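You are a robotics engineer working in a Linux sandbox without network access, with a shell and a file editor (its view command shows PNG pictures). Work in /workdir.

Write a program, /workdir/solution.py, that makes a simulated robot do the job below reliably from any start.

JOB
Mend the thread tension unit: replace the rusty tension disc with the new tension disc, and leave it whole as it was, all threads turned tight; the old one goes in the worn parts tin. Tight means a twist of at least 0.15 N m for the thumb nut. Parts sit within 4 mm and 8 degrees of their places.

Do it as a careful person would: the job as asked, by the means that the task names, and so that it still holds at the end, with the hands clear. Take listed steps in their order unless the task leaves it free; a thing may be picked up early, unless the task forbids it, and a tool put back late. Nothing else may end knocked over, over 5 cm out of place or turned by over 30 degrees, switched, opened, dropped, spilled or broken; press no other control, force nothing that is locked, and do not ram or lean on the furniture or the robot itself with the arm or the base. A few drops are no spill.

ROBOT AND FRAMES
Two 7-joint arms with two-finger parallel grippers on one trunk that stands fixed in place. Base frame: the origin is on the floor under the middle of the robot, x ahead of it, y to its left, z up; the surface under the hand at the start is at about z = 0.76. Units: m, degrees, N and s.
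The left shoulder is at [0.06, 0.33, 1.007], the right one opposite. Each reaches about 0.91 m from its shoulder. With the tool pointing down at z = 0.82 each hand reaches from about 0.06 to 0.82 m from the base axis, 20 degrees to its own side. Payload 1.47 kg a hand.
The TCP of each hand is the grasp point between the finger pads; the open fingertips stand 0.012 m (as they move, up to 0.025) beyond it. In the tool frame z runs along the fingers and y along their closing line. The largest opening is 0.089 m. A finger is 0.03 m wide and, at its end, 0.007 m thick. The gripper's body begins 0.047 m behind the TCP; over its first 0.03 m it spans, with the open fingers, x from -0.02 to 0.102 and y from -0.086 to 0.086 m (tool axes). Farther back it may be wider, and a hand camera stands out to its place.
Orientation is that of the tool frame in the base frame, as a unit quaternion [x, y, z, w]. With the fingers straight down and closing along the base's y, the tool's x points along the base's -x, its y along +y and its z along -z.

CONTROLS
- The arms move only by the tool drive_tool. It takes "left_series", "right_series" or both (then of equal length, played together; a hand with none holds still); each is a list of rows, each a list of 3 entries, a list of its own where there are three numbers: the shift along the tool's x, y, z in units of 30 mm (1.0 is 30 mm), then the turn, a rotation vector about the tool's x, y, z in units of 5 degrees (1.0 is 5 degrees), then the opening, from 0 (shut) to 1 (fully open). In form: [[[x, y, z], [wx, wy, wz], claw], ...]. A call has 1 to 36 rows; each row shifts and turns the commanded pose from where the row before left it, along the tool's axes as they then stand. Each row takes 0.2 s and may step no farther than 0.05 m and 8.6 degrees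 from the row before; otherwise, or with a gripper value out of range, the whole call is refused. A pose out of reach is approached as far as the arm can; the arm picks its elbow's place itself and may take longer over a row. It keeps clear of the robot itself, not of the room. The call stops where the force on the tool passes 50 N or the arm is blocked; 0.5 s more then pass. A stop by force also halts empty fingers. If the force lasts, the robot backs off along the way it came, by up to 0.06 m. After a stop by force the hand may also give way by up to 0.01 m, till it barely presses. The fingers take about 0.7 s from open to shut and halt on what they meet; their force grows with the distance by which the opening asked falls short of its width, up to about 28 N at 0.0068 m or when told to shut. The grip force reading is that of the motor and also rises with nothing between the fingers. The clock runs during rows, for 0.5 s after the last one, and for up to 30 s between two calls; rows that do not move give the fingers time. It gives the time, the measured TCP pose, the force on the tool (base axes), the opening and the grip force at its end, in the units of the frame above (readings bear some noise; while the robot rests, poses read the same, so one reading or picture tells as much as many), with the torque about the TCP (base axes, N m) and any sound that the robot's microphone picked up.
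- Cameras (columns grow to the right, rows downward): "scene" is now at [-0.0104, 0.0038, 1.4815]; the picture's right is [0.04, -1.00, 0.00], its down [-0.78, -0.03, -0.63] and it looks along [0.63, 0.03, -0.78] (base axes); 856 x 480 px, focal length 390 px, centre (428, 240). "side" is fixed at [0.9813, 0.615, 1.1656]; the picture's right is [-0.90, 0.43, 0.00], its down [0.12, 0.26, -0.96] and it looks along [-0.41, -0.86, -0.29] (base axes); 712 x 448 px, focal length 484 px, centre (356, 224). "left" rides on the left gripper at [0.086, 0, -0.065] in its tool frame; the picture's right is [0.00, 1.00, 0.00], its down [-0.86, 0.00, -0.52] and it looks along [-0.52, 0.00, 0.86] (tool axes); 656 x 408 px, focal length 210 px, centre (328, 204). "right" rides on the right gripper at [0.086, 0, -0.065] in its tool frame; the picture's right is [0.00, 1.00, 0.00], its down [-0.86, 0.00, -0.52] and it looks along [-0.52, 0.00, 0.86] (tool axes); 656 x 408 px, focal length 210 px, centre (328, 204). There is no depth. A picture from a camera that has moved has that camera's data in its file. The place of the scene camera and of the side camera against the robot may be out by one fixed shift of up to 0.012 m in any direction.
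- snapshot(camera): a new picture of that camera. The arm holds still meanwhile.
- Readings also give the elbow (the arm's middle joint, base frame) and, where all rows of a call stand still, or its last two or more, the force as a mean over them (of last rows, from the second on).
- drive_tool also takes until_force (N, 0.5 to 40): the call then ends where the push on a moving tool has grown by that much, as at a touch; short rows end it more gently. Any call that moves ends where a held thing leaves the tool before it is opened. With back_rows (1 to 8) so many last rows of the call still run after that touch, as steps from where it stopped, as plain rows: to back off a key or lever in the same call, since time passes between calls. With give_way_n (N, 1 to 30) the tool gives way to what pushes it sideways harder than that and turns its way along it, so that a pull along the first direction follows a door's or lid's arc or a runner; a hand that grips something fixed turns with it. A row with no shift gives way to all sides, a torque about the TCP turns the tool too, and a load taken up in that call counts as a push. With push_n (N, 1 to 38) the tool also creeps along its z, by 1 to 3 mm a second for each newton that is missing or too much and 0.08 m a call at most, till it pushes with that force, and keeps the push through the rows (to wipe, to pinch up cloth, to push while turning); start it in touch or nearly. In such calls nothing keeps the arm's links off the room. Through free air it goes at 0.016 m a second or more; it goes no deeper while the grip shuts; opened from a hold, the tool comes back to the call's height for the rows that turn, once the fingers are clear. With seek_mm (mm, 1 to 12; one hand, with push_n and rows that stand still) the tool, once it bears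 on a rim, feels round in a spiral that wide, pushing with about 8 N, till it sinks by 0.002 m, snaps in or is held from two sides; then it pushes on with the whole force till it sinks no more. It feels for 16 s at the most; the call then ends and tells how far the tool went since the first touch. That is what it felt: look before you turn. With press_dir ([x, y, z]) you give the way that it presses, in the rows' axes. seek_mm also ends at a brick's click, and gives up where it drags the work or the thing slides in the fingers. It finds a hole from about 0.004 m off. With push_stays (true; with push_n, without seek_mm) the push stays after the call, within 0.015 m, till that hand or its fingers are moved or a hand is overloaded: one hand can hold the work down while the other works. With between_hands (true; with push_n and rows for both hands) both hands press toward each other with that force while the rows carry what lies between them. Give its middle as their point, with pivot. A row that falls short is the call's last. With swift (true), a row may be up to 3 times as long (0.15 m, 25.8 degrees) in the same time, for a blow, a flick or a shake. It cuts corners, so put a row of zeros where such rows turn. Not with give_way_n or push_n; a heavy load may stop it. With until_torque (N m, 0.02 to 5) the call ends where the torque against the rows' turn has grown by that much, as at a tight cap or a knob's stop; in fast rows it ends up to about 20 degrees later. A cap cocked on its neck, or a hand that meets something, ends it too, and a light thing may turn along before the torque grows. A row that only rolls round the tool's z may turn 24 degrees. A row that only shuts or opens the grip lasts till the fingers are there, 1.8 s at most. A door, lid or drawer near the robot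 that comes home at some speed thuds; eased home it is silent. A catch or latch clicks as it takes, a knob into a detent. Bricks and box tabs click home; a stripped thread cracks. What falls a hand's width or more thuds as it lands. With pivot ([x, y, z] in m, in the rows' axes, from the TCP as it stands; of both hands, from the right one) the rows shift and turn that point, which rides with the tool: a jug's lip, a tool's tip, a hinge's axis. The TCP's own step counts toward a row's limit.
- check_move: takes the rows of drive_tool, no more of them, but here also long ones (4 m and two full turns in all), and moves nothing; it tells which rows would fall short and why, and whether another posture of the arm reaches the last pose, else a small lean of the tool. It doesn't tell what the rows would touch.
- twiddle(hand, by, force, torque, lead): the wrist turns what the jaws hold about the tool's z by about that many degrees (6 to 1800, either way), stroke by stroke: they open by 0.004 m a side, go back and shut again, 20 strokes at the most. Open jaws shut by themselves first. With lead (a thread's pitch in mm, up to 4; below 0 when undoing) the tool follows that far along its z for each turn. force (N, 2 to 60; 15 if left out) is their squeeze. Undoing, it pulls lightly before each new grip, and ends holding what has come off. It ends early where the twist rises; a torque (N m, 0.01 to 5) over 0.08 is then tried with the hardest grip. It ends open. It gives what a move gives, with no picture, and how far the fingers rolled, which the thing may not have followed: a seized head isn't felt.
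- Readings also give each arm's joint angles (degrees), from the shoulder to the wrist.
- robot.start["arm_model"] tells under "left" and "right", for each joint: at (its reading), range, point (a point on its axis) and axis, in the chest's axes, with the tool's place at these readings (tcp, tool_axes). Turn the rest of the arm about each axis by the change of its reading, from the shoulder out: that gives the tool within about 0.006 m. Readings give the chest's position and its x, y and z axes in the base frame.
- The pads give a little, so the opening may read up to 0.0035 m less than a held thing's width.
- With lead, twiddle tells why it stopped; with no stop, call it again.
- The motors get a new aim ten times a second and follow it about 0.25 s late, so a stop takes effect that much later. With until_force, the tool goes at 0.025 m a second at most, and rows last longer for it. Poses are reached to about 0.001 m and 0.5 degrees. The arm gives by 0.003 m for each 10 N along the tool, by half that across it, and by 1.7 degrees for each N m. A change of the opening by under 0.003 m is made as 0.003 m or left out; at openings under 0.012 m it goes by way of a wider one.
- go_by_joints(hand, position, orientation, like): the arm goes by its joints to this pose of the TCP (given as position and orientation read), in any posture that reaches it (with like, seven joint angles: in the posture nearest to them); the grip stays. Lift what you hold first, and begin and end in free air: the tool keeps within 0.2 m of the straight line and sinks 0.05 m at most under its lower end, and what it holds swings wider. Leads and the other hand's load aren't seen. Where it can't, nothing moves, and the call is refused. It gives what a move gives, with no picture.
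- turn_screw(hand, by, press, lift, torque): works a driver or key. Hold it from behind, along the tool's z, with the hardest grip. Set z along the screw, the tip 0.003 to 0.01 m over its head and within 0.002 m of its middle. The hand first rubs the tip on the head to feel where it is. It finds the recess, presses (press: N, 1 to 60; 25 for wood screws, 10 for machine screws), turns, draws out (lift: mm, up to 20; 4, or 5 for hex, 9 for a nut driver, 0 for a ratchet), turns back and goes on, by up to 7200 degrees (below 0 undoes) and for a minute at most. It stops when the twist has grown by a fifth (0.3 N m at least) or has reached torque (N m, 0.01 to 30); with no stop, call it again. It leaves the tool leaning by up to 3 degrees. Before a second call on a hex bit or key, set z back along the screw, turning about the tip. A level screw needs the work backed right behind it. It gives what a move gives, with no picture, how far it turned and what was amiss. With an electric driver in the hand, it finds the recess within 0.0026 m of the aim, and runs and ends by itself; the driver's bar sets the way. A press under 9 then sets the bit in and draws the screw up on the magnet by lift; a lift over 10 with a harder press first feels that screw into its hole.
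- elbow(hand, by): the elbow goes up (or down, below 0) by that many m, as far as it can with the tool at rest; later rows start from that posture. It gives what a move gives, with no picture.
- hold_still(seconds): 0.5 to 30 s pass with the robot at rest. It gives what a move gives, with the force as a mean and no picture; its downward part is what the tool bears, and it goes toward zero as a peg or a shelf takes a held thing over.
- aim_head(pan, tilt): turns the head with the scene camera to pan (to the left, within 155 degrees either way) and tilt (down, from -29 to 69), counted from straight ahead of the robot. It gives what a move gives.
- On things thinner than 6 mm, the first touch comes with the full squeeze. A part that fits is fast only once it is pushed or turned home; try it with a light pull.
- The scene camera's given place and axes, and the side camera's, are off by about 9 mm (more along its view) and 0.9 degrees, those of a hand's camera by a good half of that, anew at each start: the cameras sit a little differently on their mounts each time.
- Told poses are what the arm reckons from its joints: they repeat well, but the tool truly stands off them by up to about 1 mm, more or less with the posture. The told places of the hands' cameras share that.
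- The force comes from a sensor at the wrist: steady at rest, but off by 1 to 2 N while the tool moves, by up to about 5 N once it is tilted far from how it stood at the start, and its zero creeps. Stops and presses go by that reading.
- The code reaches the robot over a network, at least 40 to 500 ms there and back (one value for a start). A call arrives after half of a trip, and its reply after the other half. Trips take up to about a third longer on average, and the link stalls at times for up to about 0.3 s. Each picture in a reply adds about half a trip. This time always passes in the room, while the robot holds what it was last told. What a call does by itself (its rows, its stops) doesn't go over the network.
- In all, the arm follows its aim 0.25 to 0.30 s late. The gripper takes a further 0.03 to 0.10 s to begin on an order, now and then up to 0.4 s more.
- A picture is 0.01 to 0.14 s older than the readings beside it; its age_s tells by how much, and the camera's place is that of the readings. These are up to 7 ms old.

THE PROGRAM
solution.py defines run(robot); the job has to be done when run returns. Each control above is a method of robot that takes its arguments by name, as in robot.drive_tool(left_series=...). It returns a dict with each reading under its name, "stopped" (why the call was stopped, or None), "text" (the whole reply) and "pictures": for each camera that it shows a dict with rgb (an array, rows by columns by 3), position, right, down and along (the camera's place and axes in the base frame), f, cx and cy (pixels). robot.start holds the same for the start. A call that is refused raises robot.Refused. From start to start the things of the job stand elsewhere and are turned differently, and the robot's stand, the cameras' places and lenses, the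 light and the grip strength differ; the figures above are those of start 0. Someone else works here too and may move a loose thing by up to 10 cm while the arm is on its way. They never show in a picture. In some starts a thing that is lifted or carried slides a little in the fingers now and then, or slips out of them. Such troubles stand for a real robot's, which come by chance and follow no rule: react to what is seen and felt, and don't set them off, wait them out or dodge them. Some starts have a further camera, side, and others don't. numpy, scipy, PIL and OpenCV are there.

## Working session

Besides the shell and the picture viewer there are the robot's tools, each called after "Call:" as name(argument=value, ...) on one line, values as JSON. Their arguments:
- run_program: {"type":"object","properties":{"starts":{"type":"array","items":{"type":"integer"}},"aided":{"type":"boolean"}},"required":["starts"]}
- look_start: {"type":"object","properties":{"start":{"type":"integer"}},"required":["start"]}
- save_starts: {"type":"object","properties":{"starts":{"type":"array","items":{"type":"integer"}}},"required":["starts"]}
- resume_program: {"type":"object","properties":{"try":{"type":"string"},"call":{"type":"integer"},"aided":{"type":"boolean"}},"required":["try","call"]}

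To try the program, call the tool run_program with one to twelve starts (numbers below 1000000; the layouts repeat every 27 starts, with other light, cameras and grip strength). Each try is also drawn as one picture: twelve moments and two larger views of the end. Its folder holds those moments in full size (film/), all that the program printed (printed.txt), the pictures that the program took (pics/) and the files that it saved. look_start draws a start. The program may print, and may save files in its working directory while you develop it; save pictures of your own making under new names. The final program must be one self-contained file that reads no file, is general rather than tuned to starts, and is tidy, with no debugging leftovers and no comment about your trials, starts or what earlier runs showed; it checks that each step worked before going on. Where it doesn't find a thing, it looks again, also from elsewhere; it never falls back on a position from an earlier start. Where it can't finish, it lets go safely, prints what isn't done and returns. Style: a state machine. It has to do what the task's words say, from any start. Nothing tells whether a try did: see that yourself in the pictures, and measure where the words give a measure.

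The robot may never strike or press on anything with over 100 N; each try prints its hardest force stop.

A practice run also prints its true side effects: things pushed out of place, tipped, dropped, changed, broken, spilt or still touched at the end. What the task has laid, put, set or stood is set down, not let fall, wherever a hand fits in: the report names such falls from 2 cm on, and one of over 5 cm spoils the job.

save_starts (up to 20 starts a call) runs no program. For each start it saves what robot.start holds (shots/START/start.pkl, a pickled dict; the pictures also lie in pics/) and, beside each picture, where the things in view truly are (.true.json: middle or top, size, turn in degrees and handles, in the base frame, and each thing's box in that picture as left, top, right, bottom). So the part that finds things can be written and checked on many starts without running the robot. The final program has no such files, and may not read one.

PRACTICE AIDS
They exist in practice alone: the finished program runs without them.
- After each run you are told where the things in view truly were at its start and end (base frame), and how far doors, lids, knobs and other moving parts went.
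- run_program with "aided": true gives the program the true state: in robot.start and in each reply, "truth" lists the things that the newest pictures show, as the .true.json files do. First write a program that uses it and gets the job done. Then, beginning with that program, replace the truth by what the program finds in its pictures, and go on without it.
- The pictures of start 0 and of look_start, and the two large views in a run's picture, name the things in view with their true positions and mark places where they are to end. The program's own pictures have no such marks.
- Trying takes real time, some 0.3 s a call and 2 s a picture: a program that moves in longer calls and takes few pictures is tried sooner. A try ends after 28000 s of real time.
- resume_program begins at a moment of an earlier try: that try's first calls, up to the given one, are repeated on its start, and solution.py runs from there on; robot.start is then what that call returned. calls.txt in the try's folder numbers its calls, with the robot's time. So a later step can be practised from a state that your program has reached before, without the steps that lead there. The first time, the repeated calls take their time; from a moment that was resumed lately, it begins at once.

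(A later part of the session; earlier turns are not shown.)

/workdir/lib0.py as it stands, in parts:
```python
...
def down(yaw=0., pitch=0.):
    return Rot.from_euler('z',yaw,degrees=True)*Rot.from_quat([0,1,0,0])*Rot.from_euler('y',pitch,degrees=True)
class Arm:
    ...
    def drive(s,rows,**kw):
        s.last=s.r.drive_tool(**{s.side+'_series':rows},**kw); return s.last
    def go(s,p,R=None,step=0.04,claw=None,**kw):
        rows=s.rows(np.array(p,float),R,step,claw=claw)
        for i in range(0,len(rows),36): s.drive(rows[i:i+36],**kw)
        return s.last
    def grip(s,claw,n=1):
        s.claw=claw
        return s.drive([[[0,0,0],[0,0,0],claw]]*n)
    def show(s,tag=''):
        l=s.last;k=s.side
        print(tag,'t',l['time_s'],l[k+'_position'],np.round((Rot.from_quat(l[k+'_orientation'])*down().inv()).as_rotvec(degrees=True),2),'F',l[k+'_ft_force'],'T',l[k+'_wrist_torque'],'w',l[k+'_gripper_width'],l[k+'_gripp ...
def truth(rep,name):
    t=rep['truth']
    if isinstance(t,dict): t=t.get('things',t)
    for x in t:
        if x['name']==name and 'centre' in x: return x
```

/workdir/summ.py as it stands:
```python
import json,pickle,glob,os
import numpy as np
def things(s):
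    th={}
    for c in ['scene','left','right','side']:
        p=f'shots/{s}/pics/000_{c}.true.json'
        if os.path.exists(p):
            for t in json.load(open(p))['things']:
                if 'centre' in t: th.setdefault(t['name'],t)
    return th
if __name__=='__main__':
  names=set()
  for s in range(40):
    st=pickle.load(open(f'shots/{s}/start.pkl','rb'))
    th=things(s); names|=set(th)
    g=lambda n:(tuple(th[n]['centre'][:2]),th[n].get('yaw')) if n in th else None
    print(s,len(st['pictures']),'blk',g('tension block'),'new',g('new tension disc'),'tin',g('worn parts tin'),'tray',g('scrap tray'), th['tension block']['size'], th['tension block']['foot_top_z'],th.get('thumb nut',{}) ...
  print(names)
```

```bash
cd /workdir; cat runs/004_start0/printed.txt | grep -v dict_keys | cut -c1-700; ls runs/004_start0/pics/*.png; cat > crop.py <<'E'
import sys,numpy as np,cv2
from PIL import Image
def mont(files,box,scale,cols,out):
    ims=[]
    for f in files:
        im=np.array(Image.open(f).convert('RGB'))
        x0,y0,x1,y1=box
        c=cv2.resize(im[y0:y1,x0:x1],None,fx=scale,fy=scale,interpolation=cv2.INTER_CUBIC)
        cv2.putText(c,'/'.join(f.split('/')[-3::2])[:40],(3,14),0,0.45,(255,255,0),1)
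        ims.append(c)
    while len(ims)%cols: ims.append(np.zeros_like(ims[0]))
    Image.fromarray(np.vstack([np.hstack(ims[i:i+cols]) for i in range(0,len(ims),cols)])).save(out)
if __name__=='__main__':
    mont(sys.argv[5:],[int(x) for x in sys.argv[1].split(',')],float(sys.argv[2]),int(sys.argv[3]),sys.argv[4])
E
python3 crop.py 208,130,448,370 2.2 3 pics/m1.png $(ls runs/004_start0/pics/*_right.png | tail -6)
```

```text
 t 6.1 [0.5879, -0.1079, 0.9006] [  0.36 -55.44   0.  ] F [-0.2, -0.4, 0.3] T [0.04, 0.03, 0.05] w 0.0887 0.1 stop None
 t 7.2 [0.6089, -0.1076, 0.8616] [ -0.36 -55.03   0.12] F [-0.2, -0.2, 0.4] T [0.02, 0.04, 0.04] w 0.0887 0.0 stop None
 t 8.6 [0.5871, -0.1089, 0.9199] [  0.12 -55.03  -0.12] F [0.2, -0.4, 0.4] T [0.02, 0.06, 0.05] w 0.0887 0.1 stop None
 t 10.7 [0.5884, -0.1075, 0.9002] [0.23 0.11 0.34] F [0.1, 0.3, 0.1] T [-0.04, 0.0, 0.01] w 0.0887 0.1 stop None
 t 12.1 [0.5884, -0.1086, 0.87] [-0.34 -0.23 -0.23] F [0.0, 0.1, 0.0] T [-0.02, 0.01, 0.01] w 0.0445 0.1 stop None
 t 13.7 [0.5875, -0.1079, 0.8404] [ 0.23  0.   -0.23] F [0.0, 0.1, 0.1] T [0.0, -0.01, 0.0] w 0.0445 0.0 stop None
gripped t 15.2 [0.5875, -0.1081, 0.8403] [ 0.23 -0.11 -0.23] F [-0.2, -0.3, 0.1] T [0.02, 0.0, 0.01] w 0.0245 27.8 stop None
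['time_s: 74.3', 'right_position: [0.5881, -0.1087, 0.8421]', 'right_orientation: [0.001, 1.0, -0.003, -0.002]', 'right_ft_force: [0.0, 0.1, -0.1]', 'right_mean force: [-0.02, 0.13, -0.13]', 'right_wrist_torque: [-0.01, 0.0, 0.01]', 'right_gripper_width: 0.0375', 'right_gripper_force: 0.0', 'right_joint angles: [147.5, -65.2, -99.1, 96.2, -65.9, 79.7, -120.4]', 'right_elbow: [0.3151, -0.4309, 1.123]', 'fingers rolled: -720.0', 'strokes: 5']
tw t 74.3 [0.5881, -0.1087, 0.8421] [-0.34  0.23 -0.11] F [0.0, 0.1, -0.1] T [-0.01, 0.0, 0.01] w 0.0375 0.0 stop None
{'name': 'thumb nut', 'centre': [0.588, -0.108, 0.832], 'size': [0.026, 0.026, 0.015], 'yaw': -106.0, 'tilt': 0, 'foot_top_z': [0.825, 0.84]} {'name': 'tension block', 'centre': [0.588, -0.108, 0.796], 'size': [0.096, 0.072, 0.072], 'yaw': -106.0, 'tilt': 0, 'foot_top_z': [0.76, 0.832]} {'name': 'tension spring', 'centre': [0.588, -0.108, 0.812], 'size': [0.014, 0.014, 0.021], 'yaw': -106.0, 'tilt': 0, 'foot_top_z': [0.802, 0.823]}
['time_s: 134.0', 'right_position: [0.5881, -0.109, 0.8439]', 'right_orientation: [0.0, 1.0, 0.001, 0.003]', 'right_ft_force: [-0.1, 0.0, 0.1]', 'right_mean force: [0.03, 0.09, 0.04]', 'right_wrist_torque: [0.0, -0.02, 0.01]', 'right_gripper_width: 0.0375', 'right_gripper_force: 0.1', 'right_joint angles: [146.6, -66.2, -97.7, 96.9, -67.2, 79.9, -120.1]', 'right_elbow: [0.3148, -0.436, 1.1191]', 'fingers rolled: -720.0', 'strokes: 5']
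tw t 134.0 [0.5881, -0.109, 0.8439] [ 0.11 -0.34  0.  ] F [-0.1, 0.0, 0.1] T [0.0, -0.02, 0.01] w 0.0375 0.1 stop None
{'name': 'thumb nut', 'centre': [0.588, -0.108, 0.834], 'size': [0.026, 0.026, 0.015], 'yaw': -105.0, 'tilt': 0, 'foot_top_z': [0.827, 0.842]} {'name': 'tension block', 'centre': [0.588, -0.108, 0.796], 'size': [0.096, 0.072, 0.072], 'yaw': -106.0, 'tilt': 0, 'foot_top_z': [0.76, 0.832]} {'name': 'tension spring', 'centre': [0.588, -0.108, 0.812], 'size': [0.014, 0.014, 0.021], 'yaw': -106.0, 'tilt': 0, 'foot_top_z': [0.802, 0.823]}
['time_s: 193.1', 'right_position: [0.5881, -0.1094, 0.8457]', 'right_orientation: [-0.006, 1.0, 0.006, -0.002]', 'right_ft_force: [-0.2, 0.4, 0.1]', 'right_mean force: [-0.19, 0.43, 0.06]', 'right_wrist_torque: [-0.06, -0.03, 0.02]', 'right_gripper_width: 0.0375', 'right_gripper_force: 0.0', 'right_joint angles: [146.4, -66.2, -97.6, 96.6, -66.4, 79.9, -121.3]', 'right_elbow: [0.3138, -0.437, 1.1189]', 'fingers rolled: -720.0', 'strokes: 5']
tw t 193.1 [0.5881, -0.1094, 0.8457] [0.69 0.23 0.69] F [-0.2, 0.4, 0.1] T [-0.06, -0.03, 0.02] w 0.0375 0.0 stop None
{'name': 'thumb nut', 'centre': [0.588, -0.108, 0.836], 'size': [0.026, 0.026, 0.015], 'yaw': -104.0, 'tilt': 0, 'foot_top_z': [0.829, 0.844]} {'name': 'tension block', 'centre': [0.588, -0.108, 0.796], 'size': [0.096, 0.072, 0.072], 'yaw': -106.0, 'tilt': 0, 'foot_top_z': [0.76, 0.832]} {'name': 'tension spring', 'centre': [0.588, -0.108, 0.812], 'size': [0.014, 0.014, 0.021], 'yaw': -106.0, 'tilt': 0, 'foot_top_z': [0.802, 0.823]}
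runs/004_start0/pics/000_left.png
runs/004_start0/pics/000_right.png
runs/004_start0/pics/000_scene.png
runs/004_start0/pics/000_side.png
runs/004_start0/pics/006_right.png
runs/004_start0/pics/012_right.png
runs/004_start0/pics/014_right.png
runs/004_start0/pics/015_side.png
runs/004_start0/pics/018_right.png
runs/004_start0/pics/021_right.png
runs/004_start0/pics/024_right.png
```

View /workdir/pics/m1.png

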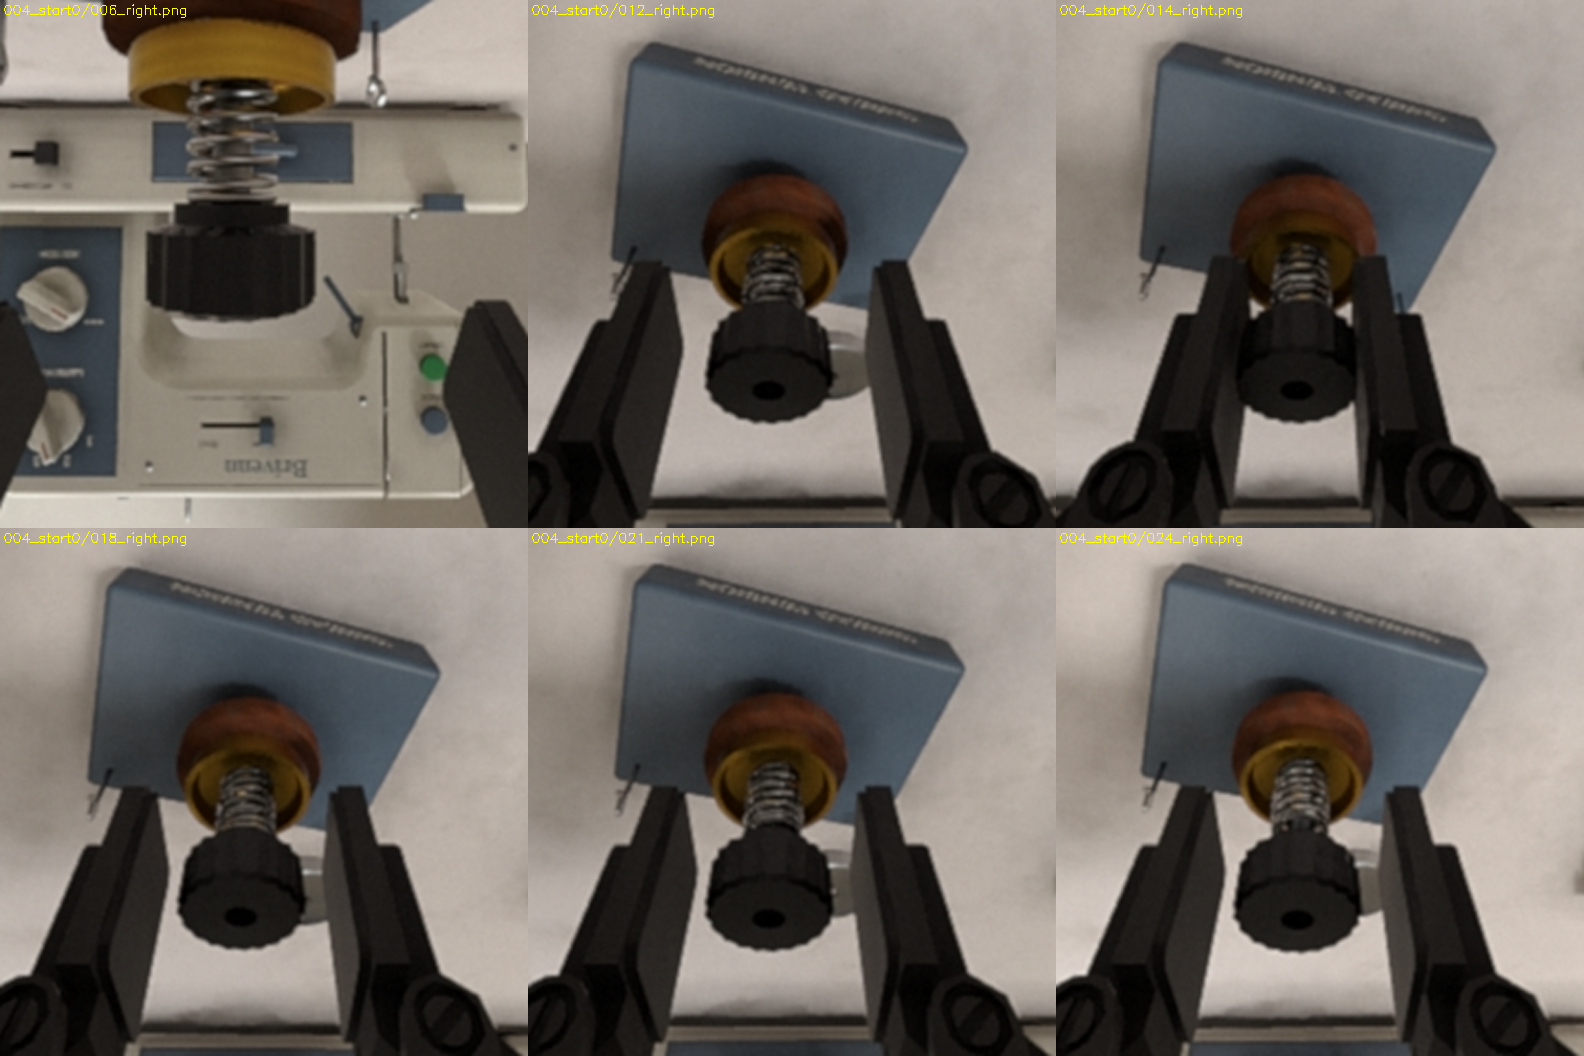

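```bash
cd /workdir; ls -la --time-style=full-iso runs/004_start0 solution.py; cat runs/004_start0/pics/006_right.json; python3 - <<'E'
import numpy as np,cv2,json
from PIL import Image
d='runs/004_start0/pics/006_right'
im=np.array(Image.open(d+'.png').convert('RGB')); c=json.load(open(d+'.json'))
# rectify on the plane x=0.588
ys=np.linspace(-0.108-0.05,-0.108+0.05,1000); zs=np.linspace(0.85,0.76,900)
Y,Z=np.meshgrid(ys,zs); P=np.stack([np.full_like(Y,0.588),Y,Z],-1)-c['position']
u=c['cx']+c['f']*(P@c['right'])/(P@c['along'])-0.5; v=c['cy']+c['f']*(P@c['down'])/(P@c['along'])-0.5
o=cv2.remap(im,u.astype('f4'),v.astype('f4'),cv2.INTER_CUBIC)
o=(255*(o/255.)**0.6).astype('u1')
for z in range(760,851,10):
    r=int((850-z)*10); cv2.line(o,(0,r),(40,r),(255,255,0),1); cv2.putText(o,str(z),(42,r),0,0.5,(255,255,0),1)
Image.fromarray(o).save('pics/m1.png')
E
```

```text
-rw-r--r-- 1 agent agent 2775 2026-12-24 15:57:44.540050070 +0000 solution.py

runs/004_start0:
total 1220
drwxr-xr-x 4 agent agent    4096 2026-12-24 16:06:57.244073382 +0000 .
drwxr-xr-x 4 agent agent    4096 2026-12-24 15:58:21.520051630 +0000 ..
-rw-r--r-- 1 agent agent     365 1970-01-01 00:00:00.000000000 +0000 calls.txt
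drwxr-xr-x 2 agent agent    4096 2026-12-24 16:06:57.236073382 +0000 film
-rw-r--r-- 1 agent agent 1216140 1970-01-01 00:00:00.000000000 +0000 film.png
drwxr-xr-x 2 agent agent    4096 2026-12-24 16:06:26.136620537 +0000 pics
-rw-r--r-- 1 agent agent    5313 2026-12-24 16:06:26.144072071 +0000 printed.txt
-rw-r--r-- 1 agent agent    2775 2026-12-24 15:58:21.535028693 +0000 solution.py
{"position": [0.5062, -0.1079, 0.8274], "right": [-0.0005, 1.0, -0.0058], "down": [0.0658, 0.0059, 0.9979], "along": [0.9979, 0.0001, -0.0658], "f": 209.8, "cx": 328.0, "cy": 204.0, "age_s": 0.03}
```

View /workdir/pics/m1.png

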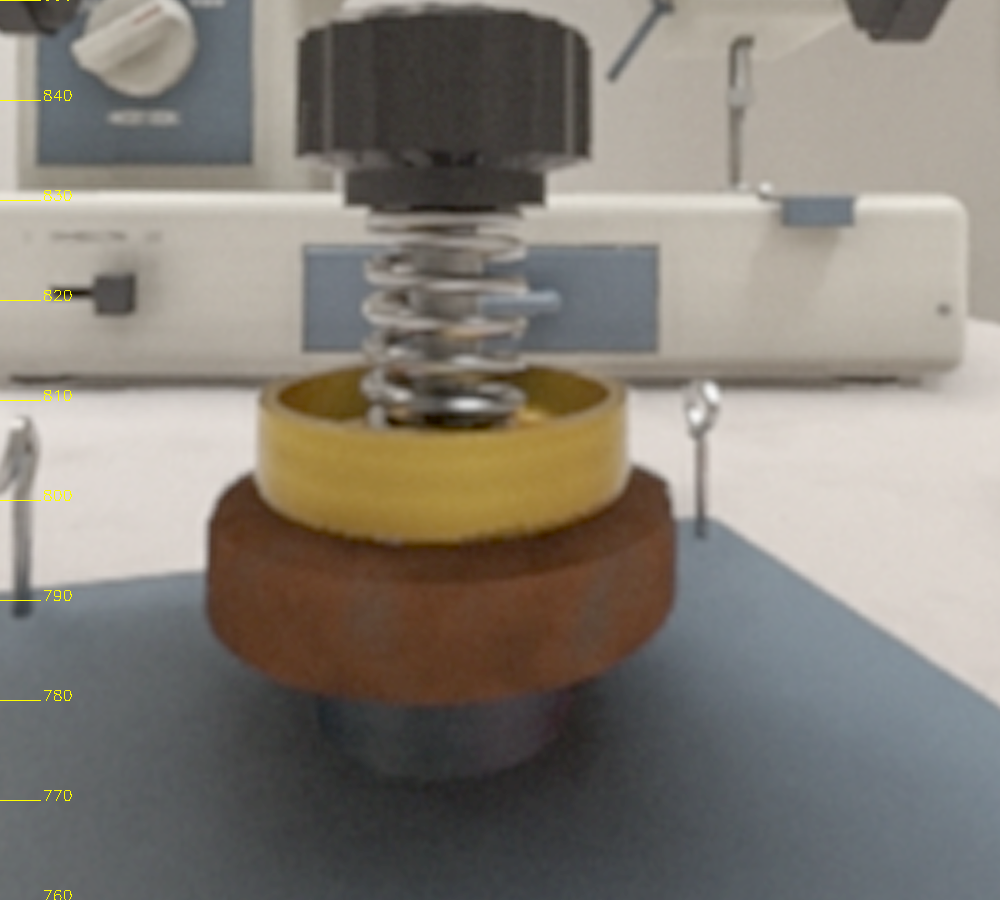

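```bash
cd /workdir; ls -la --time-style=full-iso runs/003_start0 | head -12; python3 - <<'E'
from summ import things
print([things(s)['new tension disc']['tilt'] for s in range(40)])
import numpy as np
for s in range(27):
    th=things(s)
    print(s,[(n[:9],[round(float(np.hypot(th[n]['centre'][0]-0.06,th[n]['centre'][1]-y)),3) for y in (0.33,-0.33)]) for n in('tension block','new tension disc','worn parts tin')])
E
cat lib0.py > solution.py; cat >> solution.py <<'E'
import time
def run(robot):
    t0=time.time()
    b=np.array(truth(robot.start,'tension block')['centre']);b[2]=0
    a=Arm(robot,'right')
    l=Arm(robot,'left'); l.go([0.40,0.30,1.05],down(0))
    a.go(b+[0,0,0.93],down(0)); a.show()
    r=robot.check_move(right_series=[[[0,0,0],[0,0,-12],1],[[-10,0,0],[0,0,0],1]]); print(r)
    a.go(b+[0,0,0.87],down(0),claw=0.42); a.show()
    a.go(b+[0,0,0.841],down(0),step=0.015); a.show()
    for i in range(3):
        a.go(b+[0,0,0.841],down(0),step=0.015); a.show('corr')
    print('real',time.time()-t0)
    j7=a.last['right_joint angles'][6]
    def roll(deg,claw):
        n=int(np.ceil(abs(deg)/24)); return [[[0,0,0],[0,0,deg/n/5],claw]]*n
    a.drive(roll(165-j7,0.42)); a.show('wound'); print(a.last['right_joint angles'])
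    for i in range(3):
        a.grip(0.0); a.show('grip')
        a.drive(roll(-330,0.0)); a.show('turned'); print(a.last['right_joint angles'],a.last['text'].split('\n')[-3:])
        print('real',time.time()-t0)
        a.drive([[[0,0,0],[0,0,0],0.42]]+[[[0,0,-0.03],[0,0,0],0.42]]+roll(330,0.42),swift=(i==2)); a.show('back')
        print('real',time.time()-t0)
        r=robot.snapshot(camera='right')
        print(truth(r,'thumb nut'),truth(r,'tension block'))
        print('real',time.time()-t0)
E
```

```text
total 1080
drwxr-xr-x 4 agent agent    4096 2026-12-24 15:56:49.208047736 +0000 .
drwxr-xr-x 4 agent agent    4096 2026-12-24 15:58:21.520051630 +0000 ..
-rw-r--r-- 1 agent agent     285 1970-01-01 00:00:00.000000000 +0000 calls.txt
drwxr-xr-x 2 agent agent    4096 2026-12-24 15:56:49.192047736 +0000 film
-rw-r--r-- 1 agent agent 1072981 1970-01-01 00:00:00.000000000 +0000 film.png
drwxr-xr-x 2 agent agent    4096 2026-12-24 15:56:41.045565888 +0000 pics
-rw-r--r-- 1 agent agent    4709 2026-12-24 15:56:41.844047426 +0000 printed.txt
-rw-r--r-- 1 agent agent    2515 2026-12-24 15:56:17.502747769 +0000 solution.py
[0, 0, 0, 0, 0, 0, 0, 0, 0, 0, 0, 0, 0, 0, 0, 0, 0, 0, 0, 0, 0, 0, 0, 0, 0, 0, 0, 0, 0, 0, 0, 0, 0, 0, 0, 0, 0, 0, 0, 0]
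0 [('tension b', [0.686, 0.573]), ('new tensi', [0.753, 0.672]), ('worn part', [0.542, 0.6])]
1 [('tension b', [0.71, 0.638]), ('new tensi', [0.731, 0.49]), ('worn part', [0.521, 0.592])]
2 [('tension b', [0.794, 0.685]), ('new tensi', [0.767, 0.554]), ('worn part', [0.625, 0.612])]
3 [('tension b', [0.635, 0.679]), ('new tensi', [0.855, 0.664]), ('worn part', [0.833, 0.777])]
4 [('tension b', [0.696, 0.769]), ('new tensi', [0.593, 0.667]), ('worn part', [0.513, 0.712])]
5 [('tension b', [0.772, 0.623]), ('new tensi', [0.585, 0.528]), ('worn part', [0.516, 0.615])]
6 [('tension b', [0.887, 0.645]), ('new tensi', [0.791, 0.701]), ('worn part', [0.589, 0.622])]
7 [('tension b', [0.61, 0.56]), ('new tensi', [0.651, 0.464]), ('worn part', [0.462, 0.612])]
8 [('tension b', [0.684, 0.566]), ('new tensi', [0.681, 0.751]), ('worn part', [0.532, 0.753])]
9 [('tension b', [0.472, 0.586]), ('new tensi', [0.575, 0.684]), ('worn part', [0.417, 0.7])]
10 [('tension b', [0.751, 0.557]), ('new tensi', [0.799, 0.672]), ('worn part', [0.606, 0.593])]
11 [('tension b', [0.817, 0.693]), ('new tensi', [0.929, 0.683]), ('worn part', [0.624, 0.665])]
12 [('tension b', [0.614, 0.67]), ('new tensi', [0.62, 0.532]), ('worn part', [0.453, 0.614])]
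13 [('tension b', [0.65, 0.583]), ('new tensi', [0.814, 0.529]), ('worn part', [0.573, 0.662])]
14 [('tension b', [0.758, 0.591]), ('new tensi', [0.806, 0.738]), ('worn part', [0.603, 0.594])]
15 [('tension b', [0.546, 0.587]), ('new tensi', [0.673, 0.501]), ('worn part', [0.509, 0.699])]
16 [('tension b', [0.834, 0.69]), ('new tensi', [0.842, 0.563]), ('worn part', [0.61, 0.647])]
17 [('tension b', [0.763, 0.621]), ('new tensi', [0.53, 0.606]), ('worn part', [0.664, 0.661])]
18 [('tension b', [0.674, 0.738]), ('new tensi', [0.706, 0.65]), ('worn part', [0.544, 0.67])]
19 [('tension b', [0.723, 0.582]), ('new tensi', [0.664, 0.67]), ('worn part', [0.586, 0.582])]
20 [('tension b', [0.614, 0.583]), ('new tensi', [0.673, 0.51]), ('worn part', [0.493, 0.691])]
21 [('tension b', [0.687, 0.617]), ('new tensi', [0.622, 0.499]), ('worn part', [0.459, 0.582])]
22 [('tension b', [0.818, 0.669]), ('new tensi', [0.753, 0.717]), ('worn part', [0.59, 0.641])]
23 [('tension b', [0.707, 0.655]), ('new tensi', [0.868, 0.641]), ('worn part', [0.603, 0.714])]
24 [('tension b', [0.674, 0.659]), ('new tensi', [0.596, 0.538]), ('worn part', [0.474, 0.6])]
25 [('tension b', [0.685, 0.609]), ('new tensi', [0.566, 0.503]), ('worn part', [0.451, 0.664])]
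26 [('tension b', [0.724, 0.644]), ('new tensi', [0.613, 0.564]), ('worn part', [0.6, 0.665])]
```

Call:
run_program(starts=[0,1,7], aided=true)

```text
start 0: the program ran to its end; ended at 40 s after 21 calls; force stops 0; side effects: none; picture: runs/005_start0/film.png
truly, at the start (base frame, m): tension block middle [0.588, -0.108, 0.796], turned -106.0 degrees; new tension disc middle [0.687, -0.087, 0.764], turned -167.0 degrees; brass pressure disc middle [0.588, -0.108, 0.803], turned -106.0 degrees; tension spring middle [0.588, -0.108, 0.812], turned -106.0 degrees; thumb nut middle [0.588, -0.108, 0.83], turned -106.0 degrees; rusty tension disc middle [0.588, -0.108, 0.795], turned -106.0 degrees; worn parts tin top [0.524, 0.05, 0.764], turned -59.0 degrees; worn parts tin middle [0.524, 0.05, 0.771], turned -59.0 degrees; felt offcut middle [0.638, 0.09, 0.765], turned -20.0 degrees; scrap tray middle [0.65, 0.09, 0.775], turned -90.0 degrees; felt offcut middle [0.665, 0.124, 0.765], turned -90.0 degrees; felt offcut middle [0.662, 0.056, 0.765], turned 50.0 degrees; reverse button middle [0.85, 0.017, 0.978], slid to -0.0 (shut 0.0, open 0.003); start stop button middle [0.85, 0.017, 0.942], slid to -0.0 (shut 0.0, open 0.003); stitch length dial middle [0.844, -0.249, 0.978], turned to -20.0 degrees (shut -60.0, open 60.0); bobbin cover middle [0.823, 0.01, 0.829], slid to 0.0 (shut 0.0, open 0.034)
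truly, at the end (base frame, m): tension block middle [0.588, -0.108, 0.796], turned -106.0 degrees; new tension disc middle [0.687, -0.087, 0.764], turned -167.0 degrees; brass pressure disc middle [0.588, -0.108, 0.803], turned -106.0 degrees; tension spring middle [0.588, -0.108, 0.812], turned -106.0 degrees; thumb nut middle [0.588, -0.108, 0.833], turned 166.0 degrees; rusty tension disc middle [0.588, -0.108, 0.795], turned -106.0 degrees; worn parts tin top [0.524, 0.05, 0.764], turned -59.0 degrees; worn parts tin middle [0.524, 0.05, 0.771], turned -59.0 degrees; felt offcut middle [0.662, 0.056, 0.765], turned 50.0 degrees; felt offcut middle [0.638, 0.09, 0.765], turned -20.0 degrees; scrap tray middle [0.65, 0.09, 0.775], turned -90.0 degrees; felt offcut middle [0.665, 0.124, 0.765], turned -90.0 degrees; power switch middle [0.805, -0.239, 0.796], slid to 0.0 (shut 0.0, open 0.022); accessory drawer middle [0.842, -0.11, 0.788], slid to 0.0 (shut 0.0, open 0.065); bobbin cover middle [0.823, 0.01, 0.829], slid to 0.0 (shut 0.0, open 0.034); speed slider middle [0.845, -0.1, 0.983], slid to 0.0 (shut 0.0, open 0.04)
truly, parts that move: reverse button slides from 0 (shut) to 3 (open) mm: -0 at the start, -0 to -0 on the way, -0 at the end; start stop button slides from 0 (shut) to 3 (open) mm: -0 at the start, -0 to -0 on the way, -0 at the end; stitch length dial turns from -60 (shut) to 60 (open) degrees: -20 at the start, -20 to -20 on the way, -20 at the end; bobbin cover slides from 0 (shut) to 34 (open) mm: 0 at the start, 0 to 0 on the way, 0 at the end; stitch pattern dial turns from -60 (shut) to 60 (open) degrees: -60 at the start, -60 to -60 on the way, -60 at the end; power switch slides from 0 (shut) to 22 (open) mm: 0 at the start, 0 to 0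 on the way, 0 at the end; speed slider slides from 0 (shut) to 40 (open) mm: 0 at the start, 0 to 0 on the way, 0 at the end; accessory drawer slides from 0 (shut) to 65 (open) mm: 0 at the start, 0 to 0 on the way, 0 at the end
-70.3, 83.5, -157.0] ['chest position: [-0.0001, 0.0001, 1.007]', 'chest axes: [[1.0, 0.0, 0.0001], [0.0, 1.0, 0.0], [-0.0001, 0.0, 1.0]]', 'head pan, tilt: [2.3, 51.0]']
real 36.21757435798645
back t 21.7 [0.5879, -0.1079, 0.8425] [ 0.24  0.   67.41] F [0.0, 0.0, -0.1] T [0.02, -0.01, 0.01] w 0.0367 0.0 stop None
real 42.70817303657532
{'name': 'thumb nut', 'centre': [0.588, -0.108, 0.831], 'size': [0.026, 0.026, 0.015], 'yaw': -135.0, 'tilt': 0, 'foot_top_z': [0.824, 0.839]} {'name': 'tension block', 'centre': [0.588, -0.108, 0.796], 'size': [0.096, 0.072, 0.072], 'yaw': -106.0, 'tilt': 0, 'foot_top_z': [0.76, 0.832]}
real 44.48549795150757
grip t 23.0 [0.5877, -0.1078, 0.8428] [ 0.24  0.   67.67] F [-2.2, 0.4, 0.3] T [0.04, 0.04, -0.01] w 0.0253 27.8 stop None
turned t 26.5 [0.588, -0.1083, 0.8437] [ 0.12  0.   37.45] F [-3.0, -1.1, 1.6] T [-0.02, 0.02, 0.0] w 0.0253 27.8 stop None
[146.5, -70.4, -94.4, 96.1, -70.7, 83.8, -156.7] ['chest position: [-0.0001, 0.0001, 1.007]', 'chest axes: [[1.0, 0.0, 0.0001], [0.0, 1.0, 0.0], [-0.0001, 0.0, 1.0]]', 'head pan, tilt: [2.3, 51.0]']
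real 60.620776891708374
back t 30.6 [0.5877, -0.1078, 0.843] [-0.12  0.   67.41] F [-0.1, 0.2, -0.3] T [-0.02, 0.0, 0.01] w 0.0367 0.1 stop None
real 66.79283785820007
{'name': 'thumb nut', 'centre': [0.588, -0.108, 0.832], 'size': [0.026, 0.026, 0.015], 'yaw': -165.0, 'tilt': 0, 'foot_top_z': [0.825, 0.84]} {'name': 'tension block', 'centre': [0.588, -0.108, 0.796], 'size': [0.096, 0.072, 0.072], 'yaw': -106.0, 'tilt': 0, 'foot_top_z': [0.76, 0.832]}
real 68.36760830879211
grip t 32.1 [0.5875, -0.1075, 0.8435] [ 0.    0.   67.41] F [-2.4, 0.7, 0.4] T [0.02, 0.05, 0.01] w 0.0253 27.9 stop None
turned t 35.6 [0.5879, -0.1085, 0.8443] [ 0.35  0.   37.7 ] F [-2.4, -2.1, 2.4] T [-0.02, 0.06, 0.01] w 0.0253 28.0 stop None
[146.4, -70.2, -94.4, 96.2, -70.5, 83.6, -157.0] ['chest position: [-0.0001, 0.0001, 1.007]', 'chest axes: [[1.0, 0.0, 0.0001], [0.0, 1.0, 0.0], [-0.0001, 0.0, 1.0]]', 'head pan, tilt: [2.3, 51.0]']
real 86.1518919467926
back t 39.8 [0.5884, -0.1078, 0.8445] [ 0.12  0.   67.16] F [-0.2, 0.1, 0.3] T [0.0, -0.03, 0.01] w 0.0367 0.1 stop None
real 92.30592346191406
{'name': 'thumb nut', 'centre': [0.588, -0.108, 0.833], 'size': [0.026, 0.026, 0.015], 'yaw': 166.0, 'tilt': 0, 'foot_top_z': [0.826, 0.841]} {'name': 'tension block', 'centre': [0.588, -0.108, 0.796], 'size': [0.096, 0.072, 0.072], 'yaw': -106.0, 'tilt': 0, 'foot_top_z': [0.76, 0.832]}
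real 93.54680228233337

start 1: the program ran to its end; ended at 40 s after 21 calls; force stops 0; side effects: none; picture: runs/005_start1/film.png
truly, at the start (base frame, m): tension block middle [0.644, -0.074, 0.796], turned -134.0 degrees; new tension disc middle [0.538, -0.223, 0.764], turned -114.0 degrees; brass pressure disc middle [0.644, -0.074, 0.803], turned -134.0 degrees; tension spring middle [0.644, -0.074, 0.812], turned -134.0 degrees; thumb nut middle [0.644, -0.074, 0.83], turned -134.0 degrees; rusty tension disc middle [0.644, -0.074, 0.795], turned -134.0 degrees; worn parts tin top [0.506, 0.06, 0.764], turned -77.0 degrees; worn parts tin middle [0.506, 0.06, 0.771], turned -77.0 degrees; felt offcut middle [0.638, 0.09, 0.765], turned -20.0 degrees; scrap tray middle [0.65, 0.09, 0.775], turned -90.0 degrees; felt offcut middle [0.662, 0.056, 0.765], turned 50.0 degrees; felt offcut middle [0.665, 0.124, 0.765], turned -90.0 degrees
truly, at the end (base frame, m): tension block middle [0.644, -0.073, 0.796], turned -134.0 degrees; new tension disc middle [0.538, -0.223, 0.764], turned -114.0 degrees; brass pressure disc middle [0.644, -0.074, 0.803], turned -134.0 degrees; tension spring middle [0.644, -0.074, 0.812], turned -134.0 degrees; thumb nut middle [0.644, -0.073, 0.833], turned 134.0 degrees; rusty tension disc middle [0.644, -0.074, 0.795], turned -134.0 degrees; worn parts tin top [0.506, 0.06, 0.764], turned -77.0 degrees; felt offcut middle [0.662, 0.056, 0.765], turned 50.0 degrees; scrap tray middle [0.65, 0.09, 0.775], turned -90.0 degrees; felt offcut middle [0.638, 0.09, 0.765], turned -20.0 degrees; bobbin cover middle [0.823, 0.01, 0.829], slid to 0.0 (shut 0.0, open 0.034); worn parts tin middle [0.506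, 0.06, 0.771], turned -77.0 degrees; accessory drawer middle [0.842, -0.11, 0.788], slid to 0.0 (shut 0.0, open 0.065); felt offcut middle [0.665, 0.124, 0.765], turned -90.0 degrees; power switch middle [0.805, -0.239, 0.796], slid to 0.0 (shut 0.0, open 0.022); presser foot lever middle [0.87, -0.037, 0.909], turned to -0.0 degrees (shut 0.0, open 55.0)
truly, parts that move: speed slider slides from 0 (shut) to 40 (open) mm: 0 at the start, 0 to 0 on the way, 0 at the end; bobbin cover slides from 0 (shut) to 34 (open) mm: 0 at the start, 0 to 0 on the way, 0 at the end; start stop button slides from 0 (shut) to 3 (open) mm: -0 at the start, -0 to -0 on the way, -0 at the end; reverse button slides from 0 (shut) to 3 (open) mm: -0 at the start, -0 to -0 on the way, -0 at the end; presser foot lever turns from 0 (shut) to 55 (open) degrees: -0 at the start, -0 to -0 on the way, -0 at the end; accessory drawer slides from 0 (shut) to 65 (open) mm: 0 at the start, 0 to 0 on the way, 0 at the end; power switch slides from 0 (shut) to 22 (open) mm: 0 at the start, 0 to 0 on the way, 0 at the end
 ['chest position: [-0.0001, 0.0001, 1.007]', 'chest axes: [[1.0, 0.0, 0.0001], [0.0, 1.0, -0.0001], [-0.0001, 0.0001, 1.0]]', 'head pan, tilt: [-10.8, 50.8]']
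real 37.308570861816406
back t 22.9 [0.6437, -0.0742, 0.8419] [-0.23  0.12 25.07] F [-0.2, 0.2, -0.4] T [-0.01, -0.04, 0.01] w 0.0374 0.1 stop None
real 46.38975191116333
{'name': 'thumb nut', 'centre': [0.644, -0.074, 0.831], 'size': [0.026, 0.026, 0.015], 'yaw': -165.0, 'tilt': 0, 'foot_top_z': [0.824, 0.839]} {'name': 'tension block', 'centre': [0.644, -0.074, 0.796], 'size': [0.096, 0.072, 0.072], 'yaw': -134.0, 'tilt': 0, 'foot_top_z': [0.76, 0.832]}
real 47.53589653968811
grip t 24.0 [0.6435, -0.0737, 0.842] [-0.23  0.   25.18] F [-0.9, 0.0, 0.8] T [0.06, 0.02, -0.01] w 0.0248 28.3 stop None
turned t 27.4 [0.6435, -0.0735, 0.8428] [ 0.    0.11 -4.59] F [-3.0, 1.6, 3.9] T [0.09, -0.04, -0.02] w 0.0248 28.0 stop None
[47.4, 44.9, -33.8, 80.1, 26.2, 63.0, -166.0] ['chest position: [-0.0001, 0.0001, 1.007]', 'chest axes: [[1.0, 0.0, 0.0001], [0.0, 1.0, -0.0001], [-0.0001, 0.0001, 1.0]]', 'head pan, tilt: [-10.8, 50.8]']
real 65.16755199432373
back t 31.4 [0.6436, -0.0749, 0.8434] [-0.12 -0.23 25.07] F [0.0, 0.0, 0.0] T [0.0, -0.01, 0.0] w 0.0374 0.1 stop None
real 71.90547800064087
{'name': 'thumb nut', 'centre': [0.644, -0.074, 0.832], 'size': [0.026, 0.026, 0.015], 'yaw': 164.0, 'tilt': 0, 'foot_top_z': [0.825, 0.84]} {'name': 'tension block', 'centre': [0.644, -0.074, 0.796], 'size': [0.096, 0.072, 0.072], 'yaw': -134.0, 'tilt': 0, 'foot_top_z': [0.76, 0.832]}
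real 73.32746601104736
grip t 32.5 [0.6433, -0.0739, 0.8433] [-0.12 -0.12 25.29] F [-1.2, 1.0, 0.0] T [0.2, -0.01, -0.02] w 0.0248 28.1 stop None
turned t 35.9 [0.6432, -0.0735, 0.8444] [ 0.11  0.11 -4.36] F [-2.0, 1.8, 3.1] T [0.0, -0.04, -0.02] w 0.0248 28.0 stop None
[47.7, 44.9, -34.2, 80.0, 26.5, 63.2, -166.4] ['chest position: [-0.0001, 0.0001, 1.007]', 'chest axes: [[1.0, 0.0, 0.0001], [0.0, 1.0, -0.0001], [-0.0001, 0.0001, 1.0]]', 'head pan, tilt: [-10.8, 50.8]']
real 90.4903392791748
back t 39.9 [0.6437, -0.0739, 0.844] [-0.35  0.   25.18] F [-0.1, 0.0, -0.1] T [0.0, -0.02, 0.0] w 0.0374 0.0 stop None
real 96.70905423164368
{'name': 'thumb nut', 'centre': [0.644, -0.073, 0.833], 'size': [0.026, 0.026, 0.015], 'yaw': 134.0, 'tilt': 0, 'foot_top_z': [0.826, 0.841]} {'name': 'tension block', 'centre': [0.644, -0.073, 0.796], 'size': [0.096, 0.072, 0.072], 'yaw': -134.0, 'tilt': 0, 'foot_top_z': [0.76, 0.832]}
real 98.36110138893127

start 7: the program ran to its end; ended at 40 s after 21 calls; force stops 0; side effects: none; picture: runs/005_start7/film.png
truly, at the start (base frame, m): tension block middle [0.542, -0.044, 0.796], turned -103.0 degrees; new tension disc middle [0.491, -0.158, 0.764], turned -112.0 degrees; brass pressure disc middle [0.542, -0.044, 0.803], turned -103.0 degrees; tension spring middle [0.542, -0.044, 0.812], turned -103.0 degrees; thumb nut middle [0.542, -0.044, 0.83], turned -103.0 degrees; rusty tension disc middle [0.542, -0.044, 0.795], turned -103.0 degrees; worn parts tin top [0.472, 0.122, 0.764], turned -102.0 degrees; worn parts tin middle [0.472, 0.122, 0.771], turned -102.0 degrees; stitch length dial middle [0.794, -0.199, 0.978], turned to -20.0 degrees (shut -60.0, open 60.0); felt offcut middle [0.588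, 0.14, 0.765], turned -20.0 degrees; scrap tray middle [0.6, 0.14, 0.775], turned -90.0 degrees; felt offcut middle [0.615, 0.174, 0.765], turned -90.0 degrees; felt offcut middle [0.612, 0.106, 0.765], turned 50.0 degrees; stitch pattern dial middle [0.794, -0.199, 0.895], turned to -60.0 degrees (shut -60.0, open 60.0); speed slider middle [0.795, -0.05, 0.983], slid to 0.0 (shut 0.0, open 0.04); bobbin winder lever middle [0.837, -0.158, 1.043], slid to -0.0 (shut 0.0, open 0.02)
truly, at the end (base frame, m): tension block middle [0.542, -0.044, 0.796], turned -103.0 degrees; new tension disc middle [0.491, -0.158, 0.764], turned -112.0 degrees; brass pressure disc middle [0.542, -0.044, 0.803], turned -103.0 degrees; tension spring middle [0.542, -0.044, 0.812], turned -103.0 degrees; thumb nut middle [0.542, -0.044, 0.833], turned 163.0 degrees; rusty tension disc middle [0.542, -0.044, 0.795], turned -103.0 degrees; worn parts tin top [0.472, 0.122, 0.764], turned -102.0 degrees; felt offcut middle [0.612, 0.106, 0.765], turned 50.0 degrees; worn parts tin middle [0.472, 0.122, 0.771], turned -102.0 degrees; felt offcut middle [0.588, 0.14, 0.765], turned -20.0 degrees; scrap tray middle [0.6, 0.14, 0.775], turned -90.0 degrees; felt offcut middle [0.615, 0.174, 0.765], turned -90.0 degrees; bobbin cover middle [0.773, 0.06, 0.829], slid to 0.0 (shut 0.0, open 0.034); accessory drawer middle [0.792, -0.06, 0.788], slid to 0.0 (shut 0.0, open 0.065); power switch middle [0.755, -0.189, 0.796], slid to 0.0 (shut 0.0, open 0.022); speed slider middle [0.795, -0.05, 0.983], slid to 0.0 (shut 0.0, open 0.04)
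truly, parts that move: stitch length dial turns from -60 (shut) to 60 (open) degrees: -20 at the start, -20 to -20 on the way, -20 at the end; stitch pattern dial turns from -60 (shut) to 60 (open) degrees: -60 at the start, -60 to -60 on the way, -60 at the end; speed slider slides from 0 (shut) to 40 (open) mm: 0 at the start, 0 to 0 on the way, 0 at the end; bobbin winder lever slides from 0 (shut) to 20 (open) mm: -0 at the start, -0 to -0 on the way, -0 at the end; bobbin cover slides from 0 (shut) to 34 (open) mm: 0 at the start, 0 to 0 on the way, 0 at the end; start stop button slides from 0 (shut) to 3 (open) mm: -0 at the start, -0 to -0 on the way, -0 at the end; presser foot lever turns from 0 (shut) to 55 (open) degrees: -0 at the start, -0 to -0 on the way, -0 at the end; accessory drawer slides from 0 (shut) to 65 (open) mm: 0 at the start, 0 to 0 on the way, 0 at the end
.2, 56.9, -165.6] ['chest position: [-0.0001, -0.0002, 1.0069]', 'chest axes: [[1.0, 0.0, 0.0], [0.0, 1.0, 0.0001], [0.0, -0.0001, 1.0]]', 'head pan, tilt: [2.0, 52.6]']
real 35.546359062194824
back t 20.9 [0.5423, -0.0439, 0.8421] [-0.12  0.23 24.37] F [0.1, -0.4, 0.1] T [0.05, 0.0, 0.0] w 0.0376 0.0 stop None
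real 42.924285650253296
{'name': 'thumb nut', 'centre': [0.542, -0.044, 0.831], 'size': [0.026, 0.026, 0.015], 'yaw': -134.0, 'tilt': 0, 'foot_top_z': [0.824, 0.839]} {'name': 'tension block', 'centre': [0.542, -0.044, 0.796], 'size': [0.096, 0.072, 0.072], 'yaw': -103.0, 'tilt': 0, 'foot_top_z': [0.76, 0.832]}
real 44.6414520740509
grip t 22.4 [0.5424, -0.044, 0.842] [-0.12  0.12 24.71] F [0.5, -1.3, 0.4] T [0.03, 0.0, -0.01] w 0.0249 28.0 stop None
turned t 25.8 [0.5423, -0.044, 0.8426] [-0.34  0.   -5.27] F [-1.5, -2.7, 1.5] T [-0.11, -0.02, 0.0] w 0.0249 28.1 stop None
[73.9, 36.9, -51.3, 102.8, 33.6, 57.2, -165.7] ['chest position: [-0.0002, -0.0002, 1.0069]', 'chest axes: [[1.0, 0.0, 0.0001], [0.0, 1.0, 0.0001], [-0.0001, -0.0001, 1.0]]', 'head pan, tilt: [2.0, 52.6]']
real 60.288219928741455
back t 30.8 [0.5425, -0.0433, 0.8432] [ 0.    0.   24.49] F [-0.1, -0.2, 0.1] T [0.04, -0.01, 0.0] w 0.0376 0.0 stop None
real 69.91236114501953
{'name': 'thumb nut', 'centre': [0.542, -0.044, 0.832], 'size': [0.026, 0.026, 0.015], 'yaw': -166.0, 'tilt': 0, 'foot_top_z': [0.825, 0.84]} {'name': 'tension block', 'centre': [0.542, -0.044, 0.796], 'size': [0.096, 0.072, 0.072], 'yaw': -104.0, 'tilt': 0, 'foot_top_z': [0.76, 0.832]}
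real 71.48153948783875
grip t 32.0 [0.5427, -0.0436, 0.8434] [ 0.    0.23 24.82] F [1.9, 1.4, 0.5] T [-0.05, -0.08, 0.01] w 0.0249 27.8 stop None
turned t 35.6 [0.543, -0.0443, 0.8441] [-0.34  0.34 -5.04] F [-1.9, -2.4, 3.4] T [0.05, -0.14, -0.03] w 0.0249 27.9 stop None
[73.8, 37.1, -51.5, 102.3, 33.8, 57.9, -166.0] ['chest position: [-0.0001, -0.0001, 1.0069]', 'chest axes: [[1.0, 0.0, 0.0], [0.0, 1.0, 0.0], [0.0, 0.0, 1.0]]', 'head pan, tilt: [2.0, 52.6]']
real 87.6564781665802
back t 40.1 [0.5425, -0.0434, 0.8441] [-0.23  0.23 24.49] F [-0.2, -0.2, -0.1] T [0.03, -0.05, 0.01] w 0.0376 0.1 stop None
real 95.26500463485718
{'name': 'thumb nut', 'centre': [0.542, -0.044, 0.833], 'size': [0.026, 0.026, 0.015], 'yaw': 163.0, 'tilt': 0, 'foot_top_z': [0.826, 0.841]} {'name': 'tension block', 'centre': [0.542, -0.044, 0.796], 'size': [0.096, 0.072, 0.072], 'yaw': -103.0, 'tilt': 0, 'foot_top_z': [0.76, 0.832]}
real 96.84753274917603
```

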